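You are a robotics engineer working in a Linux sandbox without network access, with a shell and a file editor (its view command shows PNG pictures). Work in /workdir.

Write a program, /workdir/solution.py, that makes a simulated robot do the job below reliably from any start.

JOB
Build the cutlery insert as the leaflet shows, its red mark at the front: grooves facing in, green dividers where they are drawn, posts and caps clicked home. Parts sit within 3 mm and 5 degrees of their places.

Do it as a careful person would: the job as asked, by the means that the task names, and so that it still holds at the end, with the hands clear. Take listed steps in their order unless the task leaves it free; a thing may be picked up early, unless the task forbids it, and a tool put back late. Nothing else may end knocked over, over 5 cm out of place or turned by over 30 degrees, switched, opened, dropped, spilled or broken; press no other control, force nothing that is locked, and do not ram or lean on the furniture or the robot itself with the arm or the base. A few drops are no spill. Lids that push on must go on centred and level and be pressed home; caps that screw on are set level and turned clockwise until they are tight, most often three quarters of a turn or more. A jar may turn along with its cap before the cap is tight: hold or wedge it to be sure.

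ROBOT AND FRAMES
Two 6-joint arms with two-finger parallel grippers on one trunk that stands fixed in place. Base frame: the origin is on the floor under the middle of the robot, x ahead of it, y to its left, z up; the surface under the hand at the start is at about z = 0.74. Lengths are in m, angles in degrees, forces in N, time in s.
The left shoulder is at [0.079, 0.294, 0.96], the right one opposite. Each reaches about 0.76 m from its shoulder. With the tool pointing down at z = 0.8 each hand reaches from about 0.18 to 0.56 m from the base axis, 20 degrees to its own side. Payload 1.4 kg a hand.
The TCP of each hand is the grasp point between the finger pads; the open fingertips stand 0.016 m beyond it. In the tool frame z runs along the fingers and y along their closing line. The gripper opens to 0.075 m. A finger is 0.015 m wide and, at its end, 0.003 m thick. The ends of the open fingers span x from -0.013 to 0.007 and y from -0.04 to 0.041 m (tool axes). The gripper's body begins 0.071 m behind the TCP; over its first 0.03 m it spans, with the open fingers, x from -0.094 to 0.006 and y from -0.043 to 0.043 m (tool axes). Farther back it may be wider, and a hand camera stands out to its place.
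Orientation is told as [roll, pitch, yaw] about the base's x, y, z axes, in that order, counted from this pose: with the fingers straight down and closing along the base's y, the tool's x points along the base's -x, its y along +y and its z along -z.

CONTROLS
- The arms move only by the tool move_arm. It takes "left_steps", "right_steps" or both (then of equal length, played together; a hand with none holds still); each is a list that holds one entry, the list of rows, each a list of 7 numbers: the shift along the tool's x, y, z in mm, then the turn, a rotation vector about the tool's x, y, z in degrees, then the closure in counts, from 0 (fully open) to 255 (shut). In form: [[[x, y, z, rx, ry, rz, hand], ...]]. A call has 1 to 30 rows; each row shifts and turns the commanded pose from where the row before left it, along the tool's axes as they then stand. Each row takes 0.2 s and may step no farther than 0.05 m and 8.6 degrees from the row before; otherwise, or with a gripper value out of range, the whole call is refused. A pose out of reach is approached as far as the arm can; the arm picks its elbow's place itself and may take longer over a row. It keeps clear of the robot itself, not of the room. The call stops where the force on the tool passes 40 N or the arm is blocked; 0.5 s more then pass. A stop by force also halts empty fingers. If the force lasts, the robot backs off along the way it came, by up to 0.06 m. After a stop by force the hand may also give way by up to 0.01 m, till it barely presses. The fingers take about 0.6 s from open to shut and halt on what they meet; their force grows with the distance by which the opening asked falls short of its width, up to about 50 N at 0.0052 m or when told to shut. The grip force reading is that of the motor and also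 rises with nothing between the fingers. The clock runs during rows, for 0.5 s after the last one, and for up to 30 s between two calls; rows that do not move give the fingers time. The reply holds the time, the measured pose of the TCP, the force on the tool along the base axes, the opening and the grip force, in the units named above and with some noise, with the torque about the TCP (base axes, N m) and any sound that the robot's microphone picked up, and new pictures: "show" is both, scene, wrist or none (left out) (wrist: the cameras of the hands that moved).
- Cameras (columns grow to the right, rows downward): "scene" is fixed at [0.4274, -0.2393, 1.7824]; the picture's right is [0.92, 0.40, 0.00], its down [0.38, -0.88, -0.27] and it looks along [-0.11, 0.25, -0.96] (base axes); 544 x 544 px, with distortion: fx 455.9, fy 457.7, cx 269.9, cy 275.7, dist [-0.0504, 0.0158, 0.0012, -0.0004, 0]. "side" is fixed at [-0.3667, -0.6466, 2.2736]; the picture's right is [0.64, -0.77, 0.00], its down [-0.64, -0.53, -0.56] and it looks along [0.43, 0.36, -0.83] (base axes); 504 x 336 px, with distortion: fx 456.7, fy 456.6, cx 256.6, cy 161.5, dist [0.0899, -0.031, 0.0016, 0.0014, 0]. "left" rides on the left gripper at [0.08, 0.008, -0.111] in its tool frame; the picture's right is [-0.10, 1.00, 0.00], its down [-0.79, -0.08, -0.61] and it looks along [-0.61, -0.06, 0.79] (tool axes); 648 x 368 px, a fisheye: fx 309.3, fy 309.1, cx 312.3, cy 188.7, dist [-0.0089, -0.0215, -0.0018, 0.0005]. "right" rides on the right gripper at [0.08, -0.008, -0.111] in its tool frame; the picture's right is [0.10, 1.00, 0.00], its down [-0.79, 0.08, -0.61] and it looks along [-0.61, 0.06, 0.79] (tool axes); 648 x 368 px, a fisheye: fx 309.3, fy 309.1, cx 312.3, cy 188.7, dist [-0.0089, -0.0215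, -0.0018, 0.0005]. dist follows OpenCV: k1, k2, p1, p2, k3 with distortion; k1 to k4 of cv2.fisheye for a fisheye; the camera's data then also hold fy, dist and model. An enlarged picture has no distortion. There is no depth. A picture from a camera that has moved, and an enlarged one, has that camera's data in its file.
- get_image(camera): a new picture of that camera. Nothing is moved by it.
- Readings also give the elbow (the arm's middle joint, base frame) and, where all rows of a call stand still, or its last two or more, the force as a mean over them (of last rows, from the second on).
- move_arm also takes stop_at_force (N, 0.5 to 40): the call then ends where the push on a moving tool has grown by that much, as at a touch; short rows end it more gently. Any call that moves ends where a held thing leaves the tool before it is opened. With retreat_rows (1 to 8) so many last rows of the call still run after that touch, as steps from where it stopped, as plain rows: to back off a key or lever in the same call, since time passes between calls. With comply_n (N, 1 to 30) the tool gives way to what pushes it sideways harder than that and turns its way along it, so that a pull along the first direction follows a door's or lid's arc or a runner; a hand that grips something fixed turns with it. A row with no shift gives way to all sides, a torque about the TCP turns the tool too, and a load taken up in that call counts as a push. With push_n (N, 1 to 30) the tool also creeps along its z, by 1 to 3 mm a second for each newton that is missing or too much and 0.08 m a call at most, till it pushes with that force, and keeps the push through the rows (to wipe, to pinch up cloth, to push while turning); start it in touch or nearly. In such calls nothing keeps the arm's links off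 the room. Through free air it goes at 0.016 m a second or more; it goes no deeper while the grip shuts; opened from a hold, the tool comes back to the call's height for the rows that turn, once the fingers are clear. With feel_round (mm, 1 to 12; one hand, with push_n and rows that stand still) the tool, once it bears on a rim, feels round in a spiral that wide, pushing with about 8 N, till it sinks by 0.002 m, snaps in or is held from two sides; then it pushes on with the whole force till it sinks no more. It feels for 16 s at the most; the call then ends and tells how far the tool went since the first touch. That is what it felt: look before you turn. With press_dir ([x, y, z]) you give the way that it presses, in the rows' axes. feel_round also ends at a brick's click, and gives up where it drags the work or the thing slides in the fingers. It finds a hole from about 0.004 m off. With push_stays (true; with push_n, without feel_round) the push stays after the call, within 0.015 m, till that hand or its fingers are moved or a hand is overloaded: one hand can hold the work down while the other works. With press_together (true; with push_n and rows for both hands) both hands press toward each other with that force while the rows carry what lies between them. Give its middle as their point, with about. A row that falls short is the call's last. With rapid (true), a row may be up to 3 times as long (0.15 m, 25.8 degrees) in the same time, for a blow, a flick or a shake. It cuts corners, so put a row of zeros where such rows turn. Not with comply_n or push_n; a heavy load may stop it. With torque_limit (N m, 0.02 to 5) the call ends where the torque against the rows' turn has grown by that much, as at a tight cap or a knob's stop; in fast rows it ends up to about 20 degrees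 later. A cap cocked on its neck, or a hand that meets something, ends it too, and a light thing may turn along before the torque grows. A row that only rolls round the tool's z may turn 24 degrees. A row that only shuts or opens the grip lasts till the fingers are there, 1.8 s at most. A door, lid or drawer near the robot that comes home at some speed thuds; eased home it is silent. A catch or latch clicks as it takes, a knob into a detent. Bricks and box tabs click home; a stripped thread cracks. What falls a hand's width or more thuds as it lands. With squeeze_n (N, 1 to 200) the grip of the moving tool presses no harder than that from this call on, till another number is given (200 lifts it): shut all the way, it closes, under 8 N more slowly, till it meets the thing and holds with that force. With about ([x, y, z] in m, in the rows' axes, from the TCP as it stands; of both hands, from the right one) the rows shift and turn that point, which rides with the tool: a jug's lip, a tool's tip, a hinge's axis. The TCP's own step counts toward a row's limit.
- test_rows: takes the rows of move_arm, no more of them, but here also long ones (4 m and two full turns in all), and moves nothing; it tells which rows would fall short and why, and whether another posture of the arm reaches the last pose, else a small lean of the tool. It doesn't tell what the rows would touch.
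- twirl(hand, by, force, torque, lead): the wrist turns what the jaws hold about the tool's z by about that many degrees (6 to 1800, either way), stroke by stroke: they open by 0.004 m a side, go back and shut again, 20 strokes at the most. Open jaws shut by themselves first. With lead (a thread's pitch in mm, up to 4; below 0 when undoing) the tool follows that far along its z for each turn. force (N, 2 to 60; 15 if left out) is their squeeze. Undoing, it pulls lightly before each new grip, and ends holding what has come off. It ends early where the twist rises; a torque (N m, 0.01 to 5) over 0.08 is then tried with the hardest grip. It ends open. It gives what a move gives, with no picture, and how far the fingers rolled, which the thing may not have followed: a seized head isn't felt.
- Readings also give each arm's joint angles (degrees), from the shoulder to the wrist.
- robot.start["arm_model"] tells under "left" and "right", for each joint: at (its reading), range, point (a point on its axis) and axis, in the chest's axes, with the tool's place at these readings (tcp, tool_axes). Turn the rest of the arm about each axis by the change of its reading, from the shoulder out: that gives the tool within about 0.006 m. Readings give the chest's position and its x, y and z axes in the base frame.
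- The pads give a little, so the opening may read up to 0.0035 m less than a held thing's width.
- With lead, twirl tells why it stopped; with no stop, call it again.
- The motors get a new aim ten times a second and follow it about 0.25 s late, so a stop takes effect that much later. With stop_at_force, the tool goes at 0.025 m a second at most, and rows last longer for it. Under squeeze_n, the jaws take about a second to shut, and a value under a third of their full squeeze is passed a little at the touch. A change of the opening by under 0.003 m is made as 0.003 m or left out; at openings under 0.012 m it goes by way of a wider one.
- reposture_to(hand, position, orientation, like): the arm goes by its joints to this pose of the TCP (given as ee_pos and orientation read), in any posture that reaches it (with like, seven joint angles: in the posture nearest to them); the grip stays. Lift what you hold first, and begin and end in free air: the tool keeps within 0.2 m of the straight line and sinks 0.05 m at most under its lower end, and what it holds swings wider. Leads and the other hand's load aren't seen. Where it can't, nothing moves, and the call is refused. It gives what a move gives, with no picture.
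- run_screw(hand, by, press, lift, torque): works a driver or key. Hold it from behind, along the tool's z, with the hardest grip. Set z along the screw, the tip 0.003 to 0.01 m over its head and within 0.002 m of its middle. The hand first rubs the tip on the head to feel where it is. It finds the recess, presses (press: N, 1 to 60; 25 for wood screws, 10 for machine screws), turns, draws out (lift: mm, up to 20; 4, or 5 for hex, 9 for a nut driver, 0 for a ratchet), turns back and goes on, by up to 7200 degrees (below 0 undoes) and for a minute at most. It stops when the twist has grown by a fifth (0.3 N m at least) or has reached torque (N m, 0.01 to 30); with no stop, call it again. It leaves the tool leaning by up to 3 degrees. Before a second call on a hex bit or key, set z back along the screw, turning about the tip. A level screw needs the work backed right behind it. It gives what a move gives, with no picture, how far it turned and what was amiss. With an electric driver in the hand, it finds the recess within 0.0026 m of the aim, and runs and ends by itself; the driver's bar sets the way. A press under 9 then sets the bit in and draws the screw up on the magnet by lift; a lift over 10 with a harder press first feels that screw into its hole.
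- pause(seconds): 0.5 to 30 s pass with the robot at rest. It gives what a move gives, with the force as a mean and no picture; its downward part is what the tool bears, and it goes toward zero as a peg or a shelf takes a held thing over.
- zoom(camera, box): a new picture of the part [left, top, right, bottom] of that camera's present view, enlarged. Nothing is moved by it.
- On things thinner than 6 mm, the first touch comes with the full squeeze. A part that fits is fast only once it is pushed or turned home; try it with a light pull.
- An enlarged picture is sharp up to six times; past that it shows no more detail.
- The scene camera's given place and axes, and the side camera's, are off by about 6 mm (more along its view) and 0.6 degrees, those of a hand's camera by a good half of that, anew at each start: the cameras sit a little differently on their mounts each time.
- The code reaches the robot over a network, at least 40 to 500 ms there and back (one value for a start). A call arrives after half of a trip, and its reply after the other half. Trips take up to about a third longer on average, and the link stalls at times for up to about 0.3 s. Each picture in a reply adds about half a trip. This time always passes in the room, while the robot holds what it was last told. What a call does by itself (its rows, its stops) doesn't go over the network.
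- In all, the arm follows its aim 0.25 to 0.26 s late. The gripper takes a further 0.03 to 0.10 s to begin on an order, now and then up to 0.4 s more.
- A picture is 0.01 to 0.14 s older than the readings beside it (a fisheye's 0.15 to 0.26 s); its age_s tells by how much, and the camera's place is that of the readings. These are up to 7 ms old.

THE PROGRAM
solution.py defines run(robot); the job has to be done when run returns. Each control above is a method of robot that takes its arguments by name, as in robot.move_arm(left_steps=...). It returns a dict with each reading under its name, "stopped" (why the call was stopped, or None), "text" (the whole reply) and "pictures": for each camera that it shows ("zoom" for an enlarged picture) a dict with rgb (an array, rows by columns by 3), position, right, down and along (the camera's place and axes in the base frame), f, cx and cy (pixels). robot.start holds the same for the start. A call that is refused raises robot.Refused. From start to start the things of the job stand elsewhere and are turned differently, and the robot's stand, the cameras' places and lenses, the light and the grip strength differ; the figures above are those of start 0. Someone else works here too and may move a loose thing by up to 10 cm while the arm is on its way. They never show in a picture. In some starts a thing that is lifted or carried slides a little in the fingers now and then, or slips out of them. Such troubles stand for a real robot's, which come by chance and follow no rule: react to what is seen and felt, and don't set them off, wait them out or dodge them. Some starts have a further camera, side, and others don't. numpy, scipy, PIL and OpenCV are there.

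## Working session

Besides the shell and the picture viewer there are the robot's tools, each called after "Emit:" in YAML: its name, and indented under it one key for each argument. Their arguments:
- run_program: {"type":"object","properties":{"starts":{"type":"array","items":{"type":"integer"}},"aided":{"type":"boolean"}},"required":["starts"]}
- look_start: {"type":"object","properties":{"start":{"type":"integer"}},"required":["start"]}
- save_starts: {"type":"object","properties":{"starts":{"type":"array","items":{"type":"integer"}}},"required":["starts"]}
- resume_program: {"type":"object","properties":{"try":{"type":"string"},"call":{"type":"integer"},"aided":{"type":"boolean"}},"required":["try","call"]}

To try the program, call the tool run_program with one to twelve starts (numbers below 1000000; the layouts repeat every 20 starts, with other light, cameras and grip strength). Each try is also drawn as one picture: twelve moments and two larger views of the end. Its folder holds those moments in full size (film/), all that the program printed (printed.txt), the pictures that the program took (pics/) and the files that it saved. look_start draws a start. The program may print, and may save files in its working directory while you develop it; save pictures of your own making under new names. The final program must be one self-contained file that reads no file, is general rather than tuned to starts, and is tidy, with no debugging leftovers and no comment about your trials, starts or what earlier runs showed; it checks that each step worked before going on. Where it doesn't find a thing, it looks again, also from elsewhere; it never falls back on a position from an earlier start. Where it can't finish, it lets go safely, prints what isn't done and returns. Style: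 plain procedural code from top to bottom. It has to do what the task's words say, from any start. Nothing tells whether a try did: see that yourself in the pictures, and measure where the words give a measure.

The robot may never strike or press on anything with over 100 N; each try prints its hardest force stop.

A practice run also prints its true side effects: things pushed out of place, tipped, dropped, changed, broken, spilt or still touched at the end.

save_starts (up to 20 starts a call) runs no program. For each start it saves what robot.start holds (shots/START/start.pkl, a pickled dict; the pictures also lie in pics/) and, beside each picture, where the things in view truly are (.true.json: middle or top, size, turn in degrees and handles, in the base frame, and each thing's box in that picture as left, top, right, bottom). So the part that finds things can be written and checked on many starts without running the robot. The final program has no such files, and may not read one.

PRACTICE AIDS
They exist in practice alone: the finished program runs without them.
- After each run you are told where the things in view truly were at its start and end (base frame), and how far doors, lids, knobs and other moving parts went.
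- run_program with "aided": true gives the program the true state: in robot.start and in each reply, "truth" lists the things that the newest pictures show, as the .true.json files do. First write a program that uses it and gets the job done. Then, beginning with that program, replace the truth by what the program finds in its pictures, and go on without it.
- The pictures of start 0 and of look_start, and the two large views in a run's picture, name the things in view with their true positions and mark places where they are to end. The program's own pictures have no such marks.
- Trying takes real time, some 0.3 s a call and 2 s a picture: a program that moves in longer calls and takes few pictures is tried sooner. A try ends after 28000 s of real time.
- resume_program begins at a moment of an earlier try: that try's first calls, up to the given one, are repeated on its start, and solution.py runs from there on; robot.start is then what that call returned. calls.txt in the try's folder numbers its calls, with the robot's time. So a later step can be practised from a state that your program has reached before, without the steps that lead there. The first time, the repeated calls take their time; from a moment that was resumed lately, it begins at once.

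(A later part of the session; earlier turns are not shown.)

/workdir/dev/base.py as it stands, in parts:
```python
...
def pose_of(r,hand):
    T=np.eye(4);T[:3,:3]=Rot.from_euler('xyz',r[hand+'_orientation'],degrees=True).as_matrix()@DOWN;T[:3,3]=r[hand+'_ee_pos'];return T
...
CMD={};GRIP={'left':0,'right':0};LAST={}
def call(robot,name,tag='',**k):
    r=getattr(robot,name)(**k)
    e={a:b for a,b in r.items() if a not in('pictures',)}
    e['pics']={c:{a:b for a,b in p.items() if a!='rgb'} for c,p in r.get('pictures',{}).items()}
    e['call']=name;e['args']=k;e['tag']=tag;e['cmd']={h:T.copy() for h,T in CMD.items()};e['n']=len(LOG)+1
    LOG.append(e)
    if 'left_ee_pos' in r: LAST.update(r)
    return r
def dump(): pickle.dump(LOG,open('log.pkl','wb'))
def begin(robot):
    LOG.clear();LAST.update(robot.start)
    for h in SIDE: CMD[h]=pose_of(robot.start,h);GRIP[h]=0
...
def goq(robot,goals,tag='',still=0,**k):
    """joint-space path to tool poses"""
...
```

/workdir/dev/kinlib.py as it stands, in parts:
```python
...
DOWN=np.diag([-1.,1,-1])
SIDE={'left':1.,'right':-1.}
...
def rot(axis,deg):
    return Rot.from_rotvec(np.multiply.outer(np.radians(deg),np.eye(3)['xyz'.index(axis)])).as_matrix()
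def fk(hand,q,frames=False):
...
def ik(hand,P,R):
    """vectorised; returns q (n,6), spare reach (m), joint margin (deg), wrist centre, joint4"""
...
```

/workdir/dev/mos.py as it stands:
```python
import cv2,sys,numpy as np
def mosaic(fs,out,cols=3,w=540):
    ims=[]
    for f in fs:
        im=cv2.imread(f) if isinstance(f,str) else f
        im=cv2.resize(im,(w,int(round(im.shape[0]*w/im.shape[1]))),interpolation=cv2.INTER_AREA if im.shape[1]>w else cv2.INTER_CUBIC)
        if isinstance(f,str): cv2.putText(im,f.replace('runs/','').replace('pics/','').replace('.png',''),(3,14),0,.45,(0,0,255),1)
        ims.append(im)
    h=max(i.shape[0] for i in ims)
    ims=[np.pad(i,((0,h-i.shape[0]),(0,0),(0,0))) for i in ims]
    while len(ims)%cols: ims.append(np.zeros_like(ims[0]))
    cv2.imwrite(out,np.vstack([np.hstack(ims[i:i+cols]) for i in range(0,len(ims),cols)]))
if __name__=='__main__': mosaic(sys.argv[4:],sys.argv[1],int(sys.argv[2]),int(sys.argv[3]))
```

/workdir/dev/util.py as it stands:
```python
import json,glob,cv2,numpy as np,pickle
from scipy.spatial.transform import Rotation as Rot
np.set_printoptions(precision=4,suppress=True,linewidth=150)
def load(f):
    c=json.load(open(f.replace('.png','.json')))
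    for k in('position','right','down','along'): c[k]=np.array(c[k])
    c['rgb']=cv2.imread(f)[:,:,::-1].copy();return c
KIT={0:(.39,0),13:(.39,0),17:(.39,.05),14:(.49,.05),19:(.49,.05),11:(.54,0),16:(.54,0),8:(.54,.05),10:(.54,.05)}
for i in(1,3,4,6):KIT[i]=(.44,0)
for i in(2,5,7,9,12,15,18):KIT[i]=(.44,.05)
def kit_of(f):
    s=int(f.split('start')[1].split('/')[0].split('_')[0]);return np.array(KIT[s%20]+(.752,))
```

View /workdir/v/a.png

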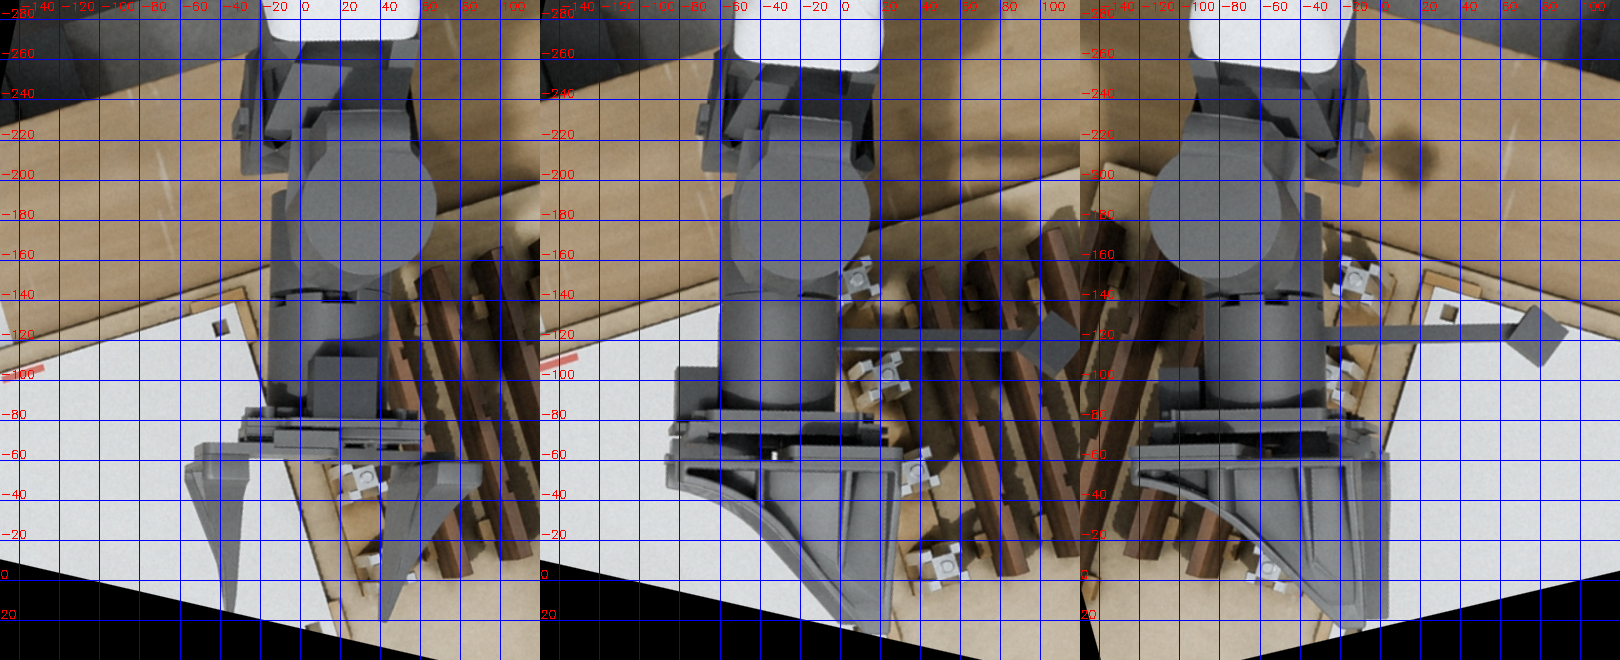

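```bash
cd /workdir
cat > dev/r1.py <<'E'
import sys;sys.path.insert(0,'dev')
from util import *
for f in('kinlib',):exec(open(f'dev/{f}.py').read())
np.set_printoptions(precision=3,suppress=True,linewidth=170)
def grid(*a): return [g.ravel() for g in np.meshgrid(*a,indexing='ij')]
def best(K,c,yaws,S,Tau,al=0,zs=(.05,.102),hands=('left','right')):
    out=[]
    for h in hands:
        for yaw in yaws:
            s,tau=grid(S,Tau)
            Ra=rot('y',-al)
            R=Ra@rot('z',yaw)@rot('y',-tau)@DOWN
            sp=np.full(len(s),9.)
            for z in zs:
                P=K+[c[0],c[1],z-.04]+(Ra@(s[:,None]*rot('z',yaw)[:,0]+[0,0,.04]).T).T
                q,a,m,W=ik(h,P,R);sp=np.minimum(sp,np.where(m>3,a,-9))
            i=sp.argmax();out.append((round(sp[i]*1000),h,yaw,round(s[i],3),int(tau[i])))
    return max(out)
for x0 in(.39,.44,.49,.54):
  for y0 in(0,.05):
    K=np.array([x0,y0,.752]);print(x0,y0)
    Tau=np.arange(-25,36,5.)
    print('  farwall centre',best(K,(.108,0),(90,-90),[0.],Tau),'|s|<.05',best(K,(.108,0),(90,-90),[-.05,0,.05],Tau),'|s|<.1',best(K,(.108,0),(90,-90),[-.1,0,.1],Tau))
    print('   tilted',[(al,best(K,(.108,0),(90,-90),[-.1,0,.1],Tau,al,(.1,))) for al in(10,15,20)])
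    print('  green far lanes',[best(K,(.052,y),(90,-90),[-.015,0,.015],Tau) for y in(.1035,-.0345)],'mid',best(K,(0,.0345),(90,-90),[-.015,0,.015],Tau))
    print('  green rack',[best(K,(x,-.212),(90,-90),[-.015,0,.015],Tau,zs=(.04,.07)) for x in(.025,.07)])
    print('  far posts',[best(K,(.108,y),(0,),[0.],Tau,zs=(.05,.075)) for y in(.138,-.138)])
E
python3 dev/r1.py
```

```text
0.39 0
  farwall centre (43, 'right', 90, np.float64(0.0), 35) |s|<.05 (75, 'right', -90, np.float64(0.05), -25) |s|<.1 (84, 'right', -90, np.float64(0.1), -25)
   tilted [(10, (127, 'right', -90, np.float64(0.1), -25)), (15, (148, 'right', -90, np.float64(0.1), -25)), (20, (169, 'right', -90, np.float64(0.1), -25))]
  green far lanes [(140, 'left', 90, np.float64(0.015), -25), (128, 'right', -90, np.float64(0.015), -25)] mid (157, 'left', -90, np.float64(-0.015), 35)
  green rack [(174, 'right', -90, np.float64(-0.015), -25), (130, 'right', -90, np.float64(-0.015), -25)]
  far posts [(153, 'left', 0, np.float64(0.0), 35), (153, 'right', 0, np.float64(0.0), 35)]
0.39 0.05
  farwall centre (75, 'left', 90, np.float64(0.0), -25) |s|<.05 (84, 'left', 90, np.float64(0.05), -25) |s|<.1 (88, 'left', 90, np.float64(0.1), -25)
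   tilted [(10, (131, 'left', 90, np.float64(0.1), -25)), (15, (152, 'left', 90, np.float64(0.1), -25)), (20, (174, 'left', -90, np.float64(-0.1), 35))]
  green far lanes [(142, 'left', 90, np.float64(0.0), -25), (123, 'left', 90, np.float64(0.015), -25)] mid (188, 'left', 90, np.float64(0.015), -25)
  green rack [(176, 'right', -90, np.float64(0.0), -25), (132, 'right', -90, np.float64(0.0), -25)]
  far posts [(171, 'left', 0, np.float64(0.0), 35), (130, 'right', 0, np.float64(0.0), 35)]
0.44 0
  farwall centre (15, 'right', -90, np.float64(0.0), -25) |s|<.05 (28, 'right', -90, np.float64(0.05), -25) |s|<.1 (36, 'right', -90, np.float64(0.1), -25)
   tilted [(10, (78, 'right', -90, np.float64(0.1), -25)), (15, (99, 'right', -90, np.float64(0.1), -25)), (20, (120, 'right', -90, np.float64(0.1), -25))]
  green far lanes [(92, 'left', 90, np.float64(0.015), -25), (81, 'right', -90, np.float64(0.015), -25)] mid (130, 'left', 90, np.float64(0.015), -25)
  green rack [(125, 'right', -90, np.float64(-0.015), -25), (80, 'right', -90, np.float64(-0.015), -25)]
  far posts [(108, 'left', 0, np.float64(0.0), 35), (108, 'right', 0, np.float64(0.0), 35)]
0.44 0.05
  farwall centre (28, 'left', 90, np.float64(0.0), -25) |s|<.05 (36, 'left', 90, np.float64(0.05), -25) |s|<.1 (39, 'left', 90, np.float64(0.1), -25)
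   tilted [(10, (82, 'left', 90, np.float64(0.1), -25)), (15, (103, 'left', 90, np.float64(0.1), -25)), (20, (126, 'left', -90, np.float64(-0.1), 35))]
  green far lanes [(94, 'left', 90, np.float64(0.0), -25), (76, 'left', 90, np.float64(0.015), -25)] mid (140, 'left', 90, np.float64(0.015), -25)
  green rack [(127, 'right', -90, np.float64(0.0), -25), (82, 'right', -90, np.float64(0.0), -25)]
  far posts [(124, 'left', 0, np.float64(0.0), 35), (88, 'right', 0, np.float64(0.0), 35)]
0.49 0
  farwall centre (-32, 'right', -90, np.float64(0.0), -25) |s|<.05 (-20, 'right', -90, np.float64(0.05), -25) |s|<.1 (-13, 'right', -90, np.float64(0.1), -25)
   tilted [(10, (30, 'right', -90, np.float64(0.1), -25)), (15, (51, 'right', -90, np.float64(0.1), -25)), (20, (72, 'right', -90, np.float64(0.1), -25))]
  green far lanes [(43, 'left', 90, np.float64(0.015), -25), (33, 'right', -90, np.float64(0.015), -25)] mid (83, 'left', 90, np.float64(0.015), -25)
  green rack [(75, 'right', -90, np.float64(-0.015), -25), (31, 'right', -90, np.float64(-0.015), -25)]
  far posts [(63, 'left', 0, np.float64(0.0), 35), (63, 'right', 0, np.float64(0.0), 35)]
0.49 0.05
  farwall centre (-20, 'left', 90, np.float64(0.0), -25) |s|<.05 (-13, 'left', 90, np.float64(0.05), -25) |s|<.1 (-17, 'left', -90, np.float64(-0.1), 35)
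   tilted [(10, (33, 'left', 90, np.float64(0.1), -25)), (15, (55, 'left', -90, np.float64(-0.1), 35)), (20, (78, 'left', -90, np.float64(-0.1), 35))]
  green far lanes [(45, 'left', 90, np.float64(0.0), -25), (29, 'left', 90, np.float64(0.015), -25)] mid (92, 'left', 90, np.float64(0.015), -25)
  green rack [(77, 'right', -90, np.float64(0.0), -25), (33, 'right', -90, np.float64(0.0), -25)]
  far posts [(77, 'left', 0, np.float64(0.0), 35), (44, 'right', 0, np.float64(0.0), 35)]
0.54 0
  farwall centre (-79, 'right', -90, np.float64(0.0), -25) |s|<.05 (-69, 'right', -90, np.float64(0.05), -25) |s|<.1 (-62, 'right', -90, np.float64(0.1), -25)
   tilted [(10, (-19, 'right', -90, np.float64(0.1), -25)), (15, (2, 'right', -90, np.float64(0.1), -25)), (20, (23, 'right', -90, np.float64(0.1), -25))]
  green far lanes [(-6, 'left', 90, np.float64(0.015), -25), (-15, 'right', -90, np.float64(0.015), -25)] mid (35, 'left', 90, np.float64(0.015), -25)
  green rack [(26, 'right', -90, np.float64(-0.015), -25), (-19, 'right', -90, np.float64(-0.015), -25)]
  far posts [(16, 'left', 0, np.float64(0.0), 35), (16, 'right', 0, np.float64(0.0), 35)]
0.54 0.05
  farwall centre (-69, 'left', 90, np.float64(0.0), -25) |s|<.05 (-62, 'left', 90, np.float64(0.05), -25) |s|<.1 (-60, 'left', 90, np.float64(0.1), -25)
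   tilted [(10, (-16, 'left', 90, np.float64(0.1), -25)), (15, (6, 'left', -90, np.float64(-0.1), 35)), (20, (30, 'left', -90, np.float64(-0.1), 35))]
  green far lanes [(-5, 'left', 90, np.float64(-0.015), -25), (-19, 'left', 90, np.float64(0.015), -25)] mid (44, 'left', 90, np.float64(0.015), -25)
  green rack [(28, 'right', -90, np.float64(0.0), -25), (-17, 'right', -90, np.float64(0.0), -25)]
  far posts [(29, 'left', 0, np.float64(0.0), 35), (-1, 'right', 0, np.float64(0.0), 35)]
```

```bash
cd /workdir
cat >> dev/base.py <<'E'
def joints(r,h):
    q=np.delete(r[h+'_joint angles'],2).astype(float);Tm=pose_of(r,h);q0=q.copy()
    for i in range(2):
        T,fr=fk(h,q,True);p=T[:3,3];el=fr[2][0]
        J=np.array([np.r_[np.cross(a,p-c)/.0001,np.cross(a,el-c)*(j<2)/.0002,a/.0008] for j,(c,a) in enumerate(fr)]).T*np.pi/180
        y=np.r_[(Tm[:3,3]-p)/.0001,(r[h+'_elbow']-el)/.0002,Rot.from_matrix(Tm[:3,:3]@T[:3,:3].T).as_rotvec()/.0008]
        q=q+np.linalg.solve(J.T@J+np.eye(6)/.035**2,J.T@y+(q0-q)/.035**2)
    return q
def rowsq(hand,qs):
    rows=[]
    for q in qs:
        B=fk(hand,q);d=np.linalg.inv(CMD[hand])@B;CMD[hand]=B
        rows.append([float(v) for v in np.r_[d[:3,3]*1000,Rot.from_matrix(d[:3,:3]).as_rotvec(degrees=True)]]+[GRIP[hand]])
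    return rows
E
cat > dev/e5.py <<'E'
def run(robot):
    begin(robot)
    q0=np.array([15,40,55,70,90,10.])
    for q0 in(np.array([-10,35,70,70,90,10.]),np.array([-10,65,35,55,80,60.])):
        goq(robot,{'left':fk('left',q0),'right':fk('right',q0)},'big')
        off=np.zeros(6);st=np.array([.05,.12,.12,.12,.1,.1])
        for sg,n in((1,22),(-1,34),(1,24)):
            for i in range(n):
                off+=sg*st
                call(robot,'move_arm','ramp',**{h+'_steps':[rowsq(h,[q0+off])] for h in SIDE})
    dump()
E
cat dev/kinlib.py dev/base.py dev/e5.py > solution.py
```

```text
(no output)
```

Emit:
run_program:
  starts: [3]

```text
start 3: the program ran to its end; ended at 145 s after 162 calls; force stops 0; side effects: none; picture: runs/006_start3/film.png
truly, at the start (base frame, m): long dark wall middle [0.47, 0.362, 0.777], turned 0.0 degrees; short dark wall middle [0.44, 0.28, 0.777], turned 0.0 degrees; long dark wall middle [0.47, 0.321, 0.777], turned 0.0 degrees; short dark wall middle [0.44, 0.239, 0.777], turned 0.0 degrees; pale long divider middle [0.44, -0.28, 0.777], turned 0.0 degrees; pale long divider middle [0.44, -0.321, 0.777], turned 0.0 degrees; pale long divider middle [0.44, -0.362, 0.777], turned 0.0 degrees; green cross divider middle [0.33, -0.212, 0.777], turned -90.0 degrees; green cross divider middle [0.375, -0.212, 0.777], turned -90.0 degrees; green cross divider middle [0.42, -0.212, 0.777], turned -90.0 degrees; green cross divider middle [0.465, -0.212, 0.777], turned -90.0 degrees; green cross divider middle [0.51, -0.212, 0.777], turned -90.0 degrees; slotted corner post middle [0.335, 0.192, 0.786], turned -90.0 degrees; black post cap middle [0.62, 0.166, 0.758], turned 162.0 degrees; slotted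 corner post middle [0.397, 0.192, 0.786], turned -90.0 degrees; black post cap middle [0.61, 0.035, 0.758], turned -90.0 degrees
truly, at the end (base frame, m): long dark wall middle [0.47, 0.362, 0.777], turned 0.0 degrees; short dark wall middle [0.44, 0.28, 0.777], turned 0.0 degrees; long dark wall middle [0.47, 0.321, 0.777], turned 0.0 degrees; short dark wall middle [0.44, 0.239, 0.777], turned 0.0 degrees; pale long divider middle [0.44, -0.28, 0.777], turned 0.0 degrees; pale long divider middle [0.44, -0.321, 0.777], turned 0.0 degrees; pale long divider middle [0.44, -0.362, 0.777], turned 0.0 degrees; green cross divider middle [0.33, -0.212, 0.777], turned -90.0 degrees; green cross divider middle [0.375, -0.212, 0.777], turned -90.0 degrees; green cross divider middle [0.42, -0.212, 0.777], turned -90.0 degrees; green cross divider middle [0.465, -0.212, 0.777], turned -90.0 degrees; green cross divider middle [0.51, -0.212, 0.777], turned -90.0 degrees; slotted corner post middle [0.335, 0.192, 0.786], turned -90.0 degrees; black post cap middle [0.62, 0.166, 0.758], turned 162.0 degrees; slotted corner post middle [0.397, 0.192, 0.786], turned -90.0 degrees; black post cap middle [0.61, 0.035, 0.758], turned -90.0 degrees
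```

```bash
cd /workdir; python3 -c "import matplotlib" ; cat > dev/plot.py <<'E'
import cv2,numpy as np
COL=[(255,0,0),(0,0,255),(0,150,0),(200,0,200),(0,160,200),(0,0,0)]
def plot(series,title='',w=500,h=220):
    im=np.full((h,w,3),255,np.uint8)
    series=[s if isinstance(s,tuple) else (np.arange(len(s)),s) for s in series]
    X=np.concatenate([s[0] for s in series]);Y=np.concatenate([s[1] for s in series])
    x0,x1,y0,y1=X.min(),X.max()+1e-9,Y.min(),Y.max()+1e-9
    f=lambda x,y:(int(45+(x-x0)/(x1-x0)*(w-55)),int(h-18-(y-y0)/(y1-y0)*(h-36)))
    for y in np.linspace(y0,y1,5): cv2.line(im,f(x0,y),f(x1,y),(225,225,225));cv2.putText(im,'%.2f'%y,(0,f(x0,y)[1]+4),0,.38,(0,0,0))
    for x in np.linspace(x0,x1,5): cv2.putText(im,'%.1f'%x,(f(x,y0)[0]-14,h-3),0,.38,(0,0,0))
    for (x,y),c in zip(series,COL):
        p=[f(a,b) for a,b in zip(x,y)]
        for a,b in zip(p,p[1:]): cv2.line(im,a,b,c,1,cv2.LINE_AA)
        for a in p: cv2.circle(im,a,1,c,-1)
    cv2.putText(im,title,(50,12),0,.45,(0,0,0));return im
E
cat > dev/m9.py <<'E'
import sys;sys.path.insert(0,'dev')
from util import *
from plot import *
from mos import mosaic
for f in('kinlib','base'):exec(open(f'dev/{f}.py').read())
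L=[e for e in pickle.load(open(sys.argv[1]+'/log.pkl','rb')) if e['tag']=='ramp'];ims=[]
for j in range(6):
  for part in(L[:80],L[80:]):
    S=[]
    for h in SIDE:
        q=np.array([joints(e,h) for e in part]);qc=np.array([ik(h,e['cmd'][h][:3,3],e['cmd'][h][:3,:3])[0][0] for e in part]);S.append((qc[:,j]-qc[0,j],q[:,j]-qc[0,j]))
    ims.append(plot(S,f'J{j+1} q vs cmd',400,260))
mosaic(ims,'v/a.png',4,400)
E
python3 dev/m9.py $(ls -d runs/* | tail -1)
```

```text
Traceback (most recent call last):
  File "<string>", line 1, in <module>
    import matplotlib
ModuleNotFoundError: No module named 'matplotlib'
```

View /workdir/v/a.png

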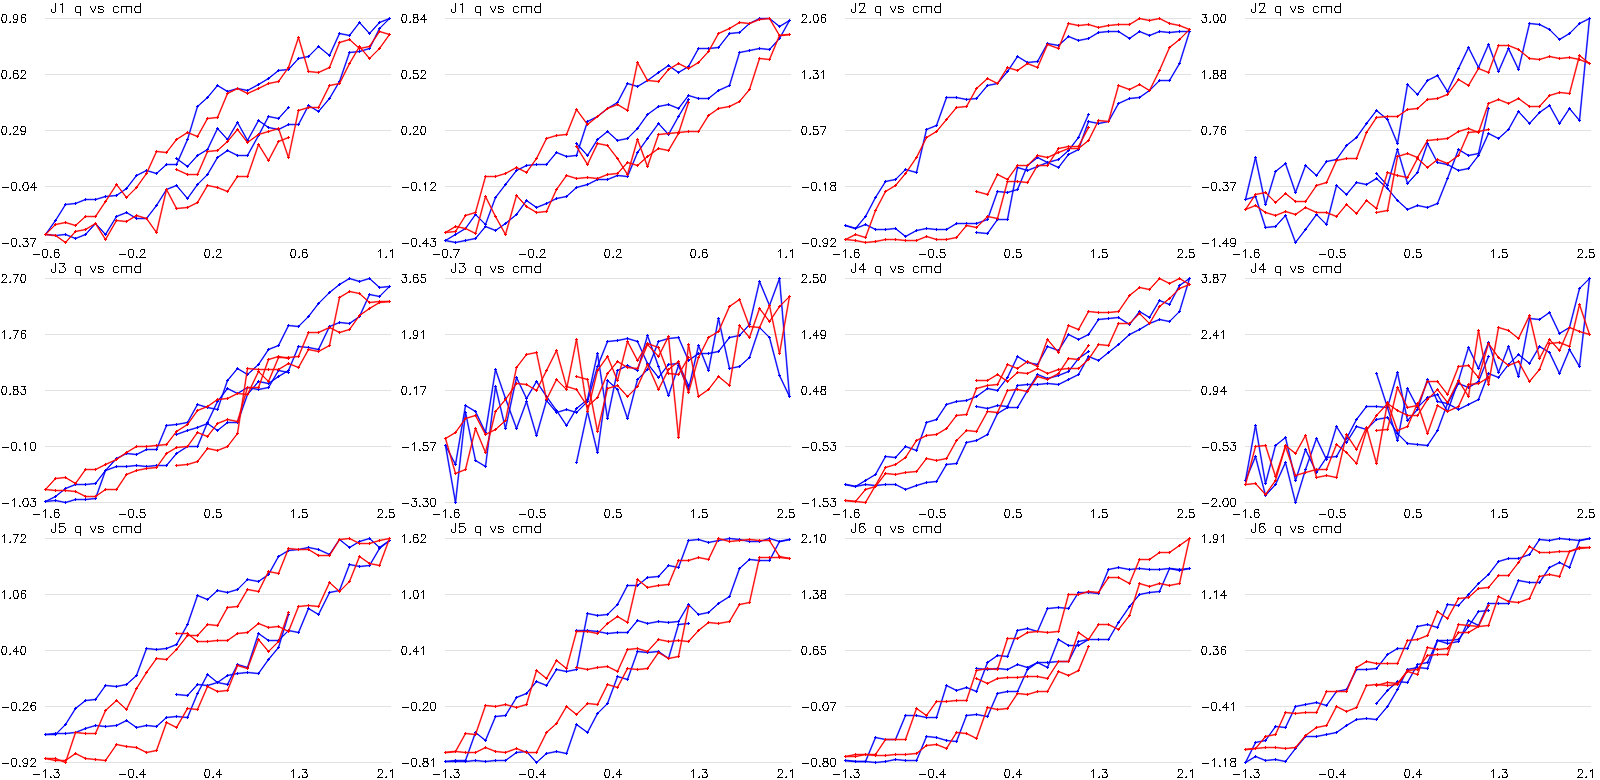

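```bash
cd /workdir && ls dev runs && cat dev/kinlib.py dev/base.py
```

```text
dev:
base.py
e2.py
e3.py
e4.py
e5.py
geo.py
k0.py
kin.py
kinlib.py
m1.py
m2.py
m3.py
m4.py
m5.py
m6.py
m7.py
m8.py
m9.py
mos.py
plot.py
r1.py
util.py
vis.py

runs:
002_start8
003_start0
003_start1
003_start10
003_start17
003_start4
003_start5
004_start19
005_start1
005_start2
006_start3
import numpy as np
from scipy.spatial.transform import Rotation as Rot
DOWN=np.diag([-1.,1,-1])
SIDE={'left':1.,'right':-1.}
LIM=np.array([[-148,173],[-88,118],[2,175],[-88,88],[2,178],[-118,118.]])
def rot(axis,deg):
    return Rot.from_rotvec(np.multiply.outer(np.radians(deg),np.eye(3)['xyz'.index(axis)])).as_matrix()
def fk(hand,q,frames=False):
    s=SIDE[hand]
    R=rot('z',-s*q[0]); p=np.array([.06,.3*s,.96]); out=[(p,R[:,2]*-s)]
    p=p+R@[.02,0,0]; R=R@rot('y',q[1]); out.append((p,R[:,1]))
    p=p+R@[0,0,.264]; R=R@rot('y',q[2]-90); out.append((p,R[:,1]))
    p=p+R@[.245,0,.06]; R=R@rot('y',q[3]-90); out.append((p,R[:,1]))
    p=p+R@[0,0,-.074]; R=R@rot('x',s*(q[4]-90)); out.append((p,R[:,0]*s))
    R=R@rot('z',s*q[5]); out.append((p,R[:,2]*s))
    p=p+R@[-.044,0,-.1663]
    T=np.eye(4);T[:3,:3]=R@DOWN;T[:3,3]=p
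    return (T,out) if frames else T
def ik(hand,P,R):
    """vectorised; returns q (n,6), spare reach (m), joint margin (deg), wrist centre, joint4"""
    s=SIDE[hand]
    P=np.atleast_2d(P);R=R.reshape(-1,3,3)
    W=P-R@np.array([.044,0,.1663])
    d=W-[.06,.3*s,.96]
    az=np.arctan2(d[:,1],d[:,0]);r=np.hypot(d[:,0],d[:,1])-.02
    u=np.c_[np.cos(az),np.sin(az),0*az];n=np.c_[-np.sin(az),np.cos(az),0*az]
    z=R[:,:,2]
    zu=(z*u).sum(1);zn=(z*n).sum(1);zz=z[:,2]
    lean=np.arctan2(zu,-zz)
    q5=90+s*np.degrees(np.arcsin(np.clip(zn,-1,1)))
    a5=u*np.cos(lean)[:,None]+np.array([0,0,1.])*np.sin(lean)[:,None]
    q6=s*np.degrees(np.arctan2(-(R[:,:,1]*a5).sum(1),-(R[:,:,0]*a5).sum(1)))
    r4=r-.074*np.sin(lean);h4=d[:,2]+.074*np.cos(lean)
    L1=.264;L2=np.hypot(.245,.06);D=np.hypot(r4,h4)
    bend=np.arccos(np.clip((D*D-L1*L1-L2*L2)/(2*L1*L2),-1,1))
    q2=np.degrees(np.arctan2(r4,h4)-np.arctan2(L2*np.sin(bend),L1+L2*np.cos(bend)))
    q3=np.degrees(bend+np.arctan2(.06,.245))
    q4=180-np.degrees(lean)-q2-q3
    q=np.c_[-s*np.degrees(az),q2,q3,q4,q5,q6]
    return q,L1+L2-D,np.minimum(q-LIM[:,0],LIM[:,1]-q).min(1),W
import pickle, cv2, time
np.set_printoptions(precision=4,suppress=True,linewidth=150)
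LOG=[]
def pose_of(r,hand):
    T=np.eye(4);T[:3,:3]=Rot.from_euler('xyz',r[hand+'_orientation'],degrees=True).as_matrix()@DOWN;T[:3,3]=r[hand+'_ee_pos'];return T
def mk(p,yaw=0,pitch=0,roll=0):
    T=np.eye(4);T[:3,:3]=rot('z',yaw)@rot('y',-pitch)@rot('x',roll)@DOWN;T[:3,3]=p;return T
CMD={};GRIP={'left':0,'right':0};LAST={}
def call(robot,name,tag='',**k):
    r=getattr(robot,name)(**k)
    e={a:b for a,b in r.items() if a not in('pictures',)}
    e['pics']={c:{a:b for a,b in p.items() if a!='rgb'} for c,p in r.get('pictures',{}).items()}
    e['call']=name;e['args']=k;e['tag']=tag;e['cmd']={h:T.copy() for h,T in CMD.items()};e['n']=len(LOG)+1
    LOG.append(e)
    if 'left_ee_pos' in r: LAST.update(r)
    return r
def dump(): pickle.dump(LOG,open('log.pkl','wb'))
def begin(robot):
    LOG.clear();LAST.update(robot.start)
    for h in SIDE: CMD[h]=pose_of(robot.start,h);GRIP[h]=0
def rows_to(hand,T,n):
    A=CMD[hand];rv=Rot.from_matrix(A[:3,:3].T@T[:3,:3]).as_rotvec();R=A[:3,:3];rows=[]
    for i in range(n):
        rows.append([float(v) for v in np.r_[R.T@(T[:3,3]-A[:3,3])*1000/n,np.degrees(rv)/n]]+[GRIP[hand]])
        R=R@Rot.from_rotvec(rv/n).as_matrix()
    return rows
def need(hand,T,step,turn):
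    A=CMD[hand]
    return int(max(1,np.ceil(np.linalg.norm(T[:3,3]-A[:3,3])/step),np.ceil(np.degrees(Rot.from_matrix(A[:3,:3].T@T[:3,:3]).magnitude())/turn)))
def go(robot,goals,step=.04,turn=8,still=0,tag='',**k):
    n=max(need(h,T,step,turn) for h,T in goals.items())
    rows={h:rows_to(h,T,n)+[[0,0,0,0,0,0,GRIP[h]]]*still for h,T in goals.items()}
    for h,T in goals.items(): CMD[h]=T.copy()
    for i in range(0,n+still,30):
        r=call(robot,'move_arm',tag,**{h+'_steps':[v[i:i+30]] for h,v in rows.items()},**k)
        if r['stopped']: print('STOPPED',r['stopped']);break
    return r
def proj(c,P):
    P=np.atleast_2d(P)-c['position']
    x=P@c['right'];y=P@c['down'];z=P@c['along']
    a=x/z;b=y/z;r2=a*a+b*b
    if 'dist' not in c: return np.c_[c['f']*a+c['cx'],c.get('fy',c['f'])*b+c['cy']]
    k=c['dist']
    if c['model']=='fisheye':
        r=np.hypot(x,y)+1e-12;t=np.arctan2(r,z);t2=t*t
        s=t*(1+t2*(k[0]+t2*(k[1]+t2*(k[2]+t2*k[3]))))/r
        return np.c_[c['f']*x*s+c['cx'],c['fy']*y*s+c['cy']]
    s=1+k[0]*r2+k[1]*r2*r2+k[4]*r2**3
    return np.c_[c['f']*(a*s+2*k[2]*a*b+k[3]*(r2+2*a*a))+c['cx'],c['fy']*(b*s+k[2]*(r2+2*b*b)+2*k[3]*a*b)+c['cy']]
def zoom_at(robot,cam,P,h,tag=''):
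    c=robot.start['pictures'][cam];H,W=c['rgb'].shape[:2]
    u,v=proj(c,np.array(P))[0];u=int(np.clip(u,h,W-h));v=int(np.clip(v,h,H-h))
    return call(robot,'zoom',tag,camera=cam,box=[u-h,v-h,u+h,v+h])
def kit_truth(robot):
    t=[t for t in robot.start['truth'] if t['name']=='pale long divider'];g=[t for t in robot.start['truth'] if t['name']=='green cross divider']
    return np.array([t[0]['centre'][0],g[0]['centre'][1]+.212,.752])
def goq(robot,goals,tag='',still=0,**k):
    """joint-space path to tool poses"""
    paths={}
    for h,T in goals.items():
        A=CMD[h];qa=ik(h,A[:3,3],A[:3,:3])[0][0];qb,sp,mg,_=ik(h,T[:3,3],T[:3,:3]);paths[h]=(qa,qb[0])
        if sp[0]<0 or mg[0]<0: print('UNREACH',tag,h,qb,sp,mg)
    n=1
    while True:
        ok=True;rows={}
        for h,(qa,qb) in paths.items():
            Ts=[CMD[h]]+[fk(h,qa+(qb-qa)*(i+1)/n) for i in range(n)];rows[h]=[]
            for A,B in zip(Ts,Ts[1:]):
                d=np.linalg.inv(A)@B;rv=np.degrees(Rot.from_matrix(d[:3,:3]).as_rotvec())
                ok&=np.linalg.norm(d[:3,3])<.045 and np.linalg.norm(rv)<8
                rows[h].append([float(v) for v in np.r_[d[:3,3]*1000,rv]]+[GRIP[h]])
            rows[h]+=[[0,0,0,0,0,0,GRIP[h]]]*still
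        if ok: break
        n+=1
    for h,(qa,qb) in paths.items(): CMD[h]=fk(h,qb)
    for i in range(0,n+still,30):
        r=call(robot,'move_arm',tag,**{h+'_steps':[v[i:i+30]] for h,v in rows.items()},**k)
        if r['stopped'] or 'out of reach' in r['text']: print('STOPPED',tag,r['stopped'],[l for l in r['text'].split('\n') if 'reach' in l]);break
    return r
def grip(robot,hand,v,n=4,tag='',**k):
    GRIP[hand]=v
    return call(robot,'move_arm',tag,**{hand+'_steps':[[[0,0,0,0,0,0,v]]*n]},**k)
def cam_now(hand):
    c=dict(START['pictures'][hand]);T0=pose_of(START,hand);D=pose_of(LAST,hand)@np.linalg.inv(T0)
    c['position']=D[:3,:3]@c['position']+D[:3,3]
    for k in('right','down','along'): c[k]=D[:3,:3]@c[k]
    return c
START={}
def wz(robot,hand,P,h,tag=''):
    START.update(robot.start)
    u,v=proj(cam_now(hand),np.array(P))[0];w=int(h*648/368);u=int(np.clip(u,w,648-w));v=int(np.clip(v,h,368-h))
    return call(robot,'zoom',tag,camera=hand,box=[u-w,v-h,u+w,v+h])
def joints(r,h):
    q=np.delete(r[h+'_joint angles'],2).astype(float);Tm=pose_of(r,h);q0=q.copy()
    for i in range(2):
        T,fr=fk(h,q,True);p=T[:3,3];el=fr[2][0]
        J=np.array([np.r_[np.cross(a,p-c)/.0001,np.cross(a,el-c)*(j<2)/.0002,a/.0008] for j,(c,a) in enumerate(fr)]).T*np.pi/180
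        y=np.r_[(Tm[:3,3]-p)/.0001,(r[h+'_elbow']-el)/.0002,Rot.from_matrix(Tm[:3,:3]@T[:3,:3].T).as_rotvec()/.0008]
        q=q+np.linalg.solve(J.T@J+np.eye(6)/.035**2,J.T@y+(q0-q)/.035**2)
    return q
def rowsq(hand,qs):
    rows=[]
    for q in qs:
        B=fk(hand,q);d=np.linalg.inv(CMD[hand])@B;CMD[hand]=B
        rows.append([float(v) for v in np.r_[d[:3,3]*1000,Rot.from_matrix(d[:3,:3]).as_rotvec(degrees=True)]]+[GRIP[hand]])
    return rows
```

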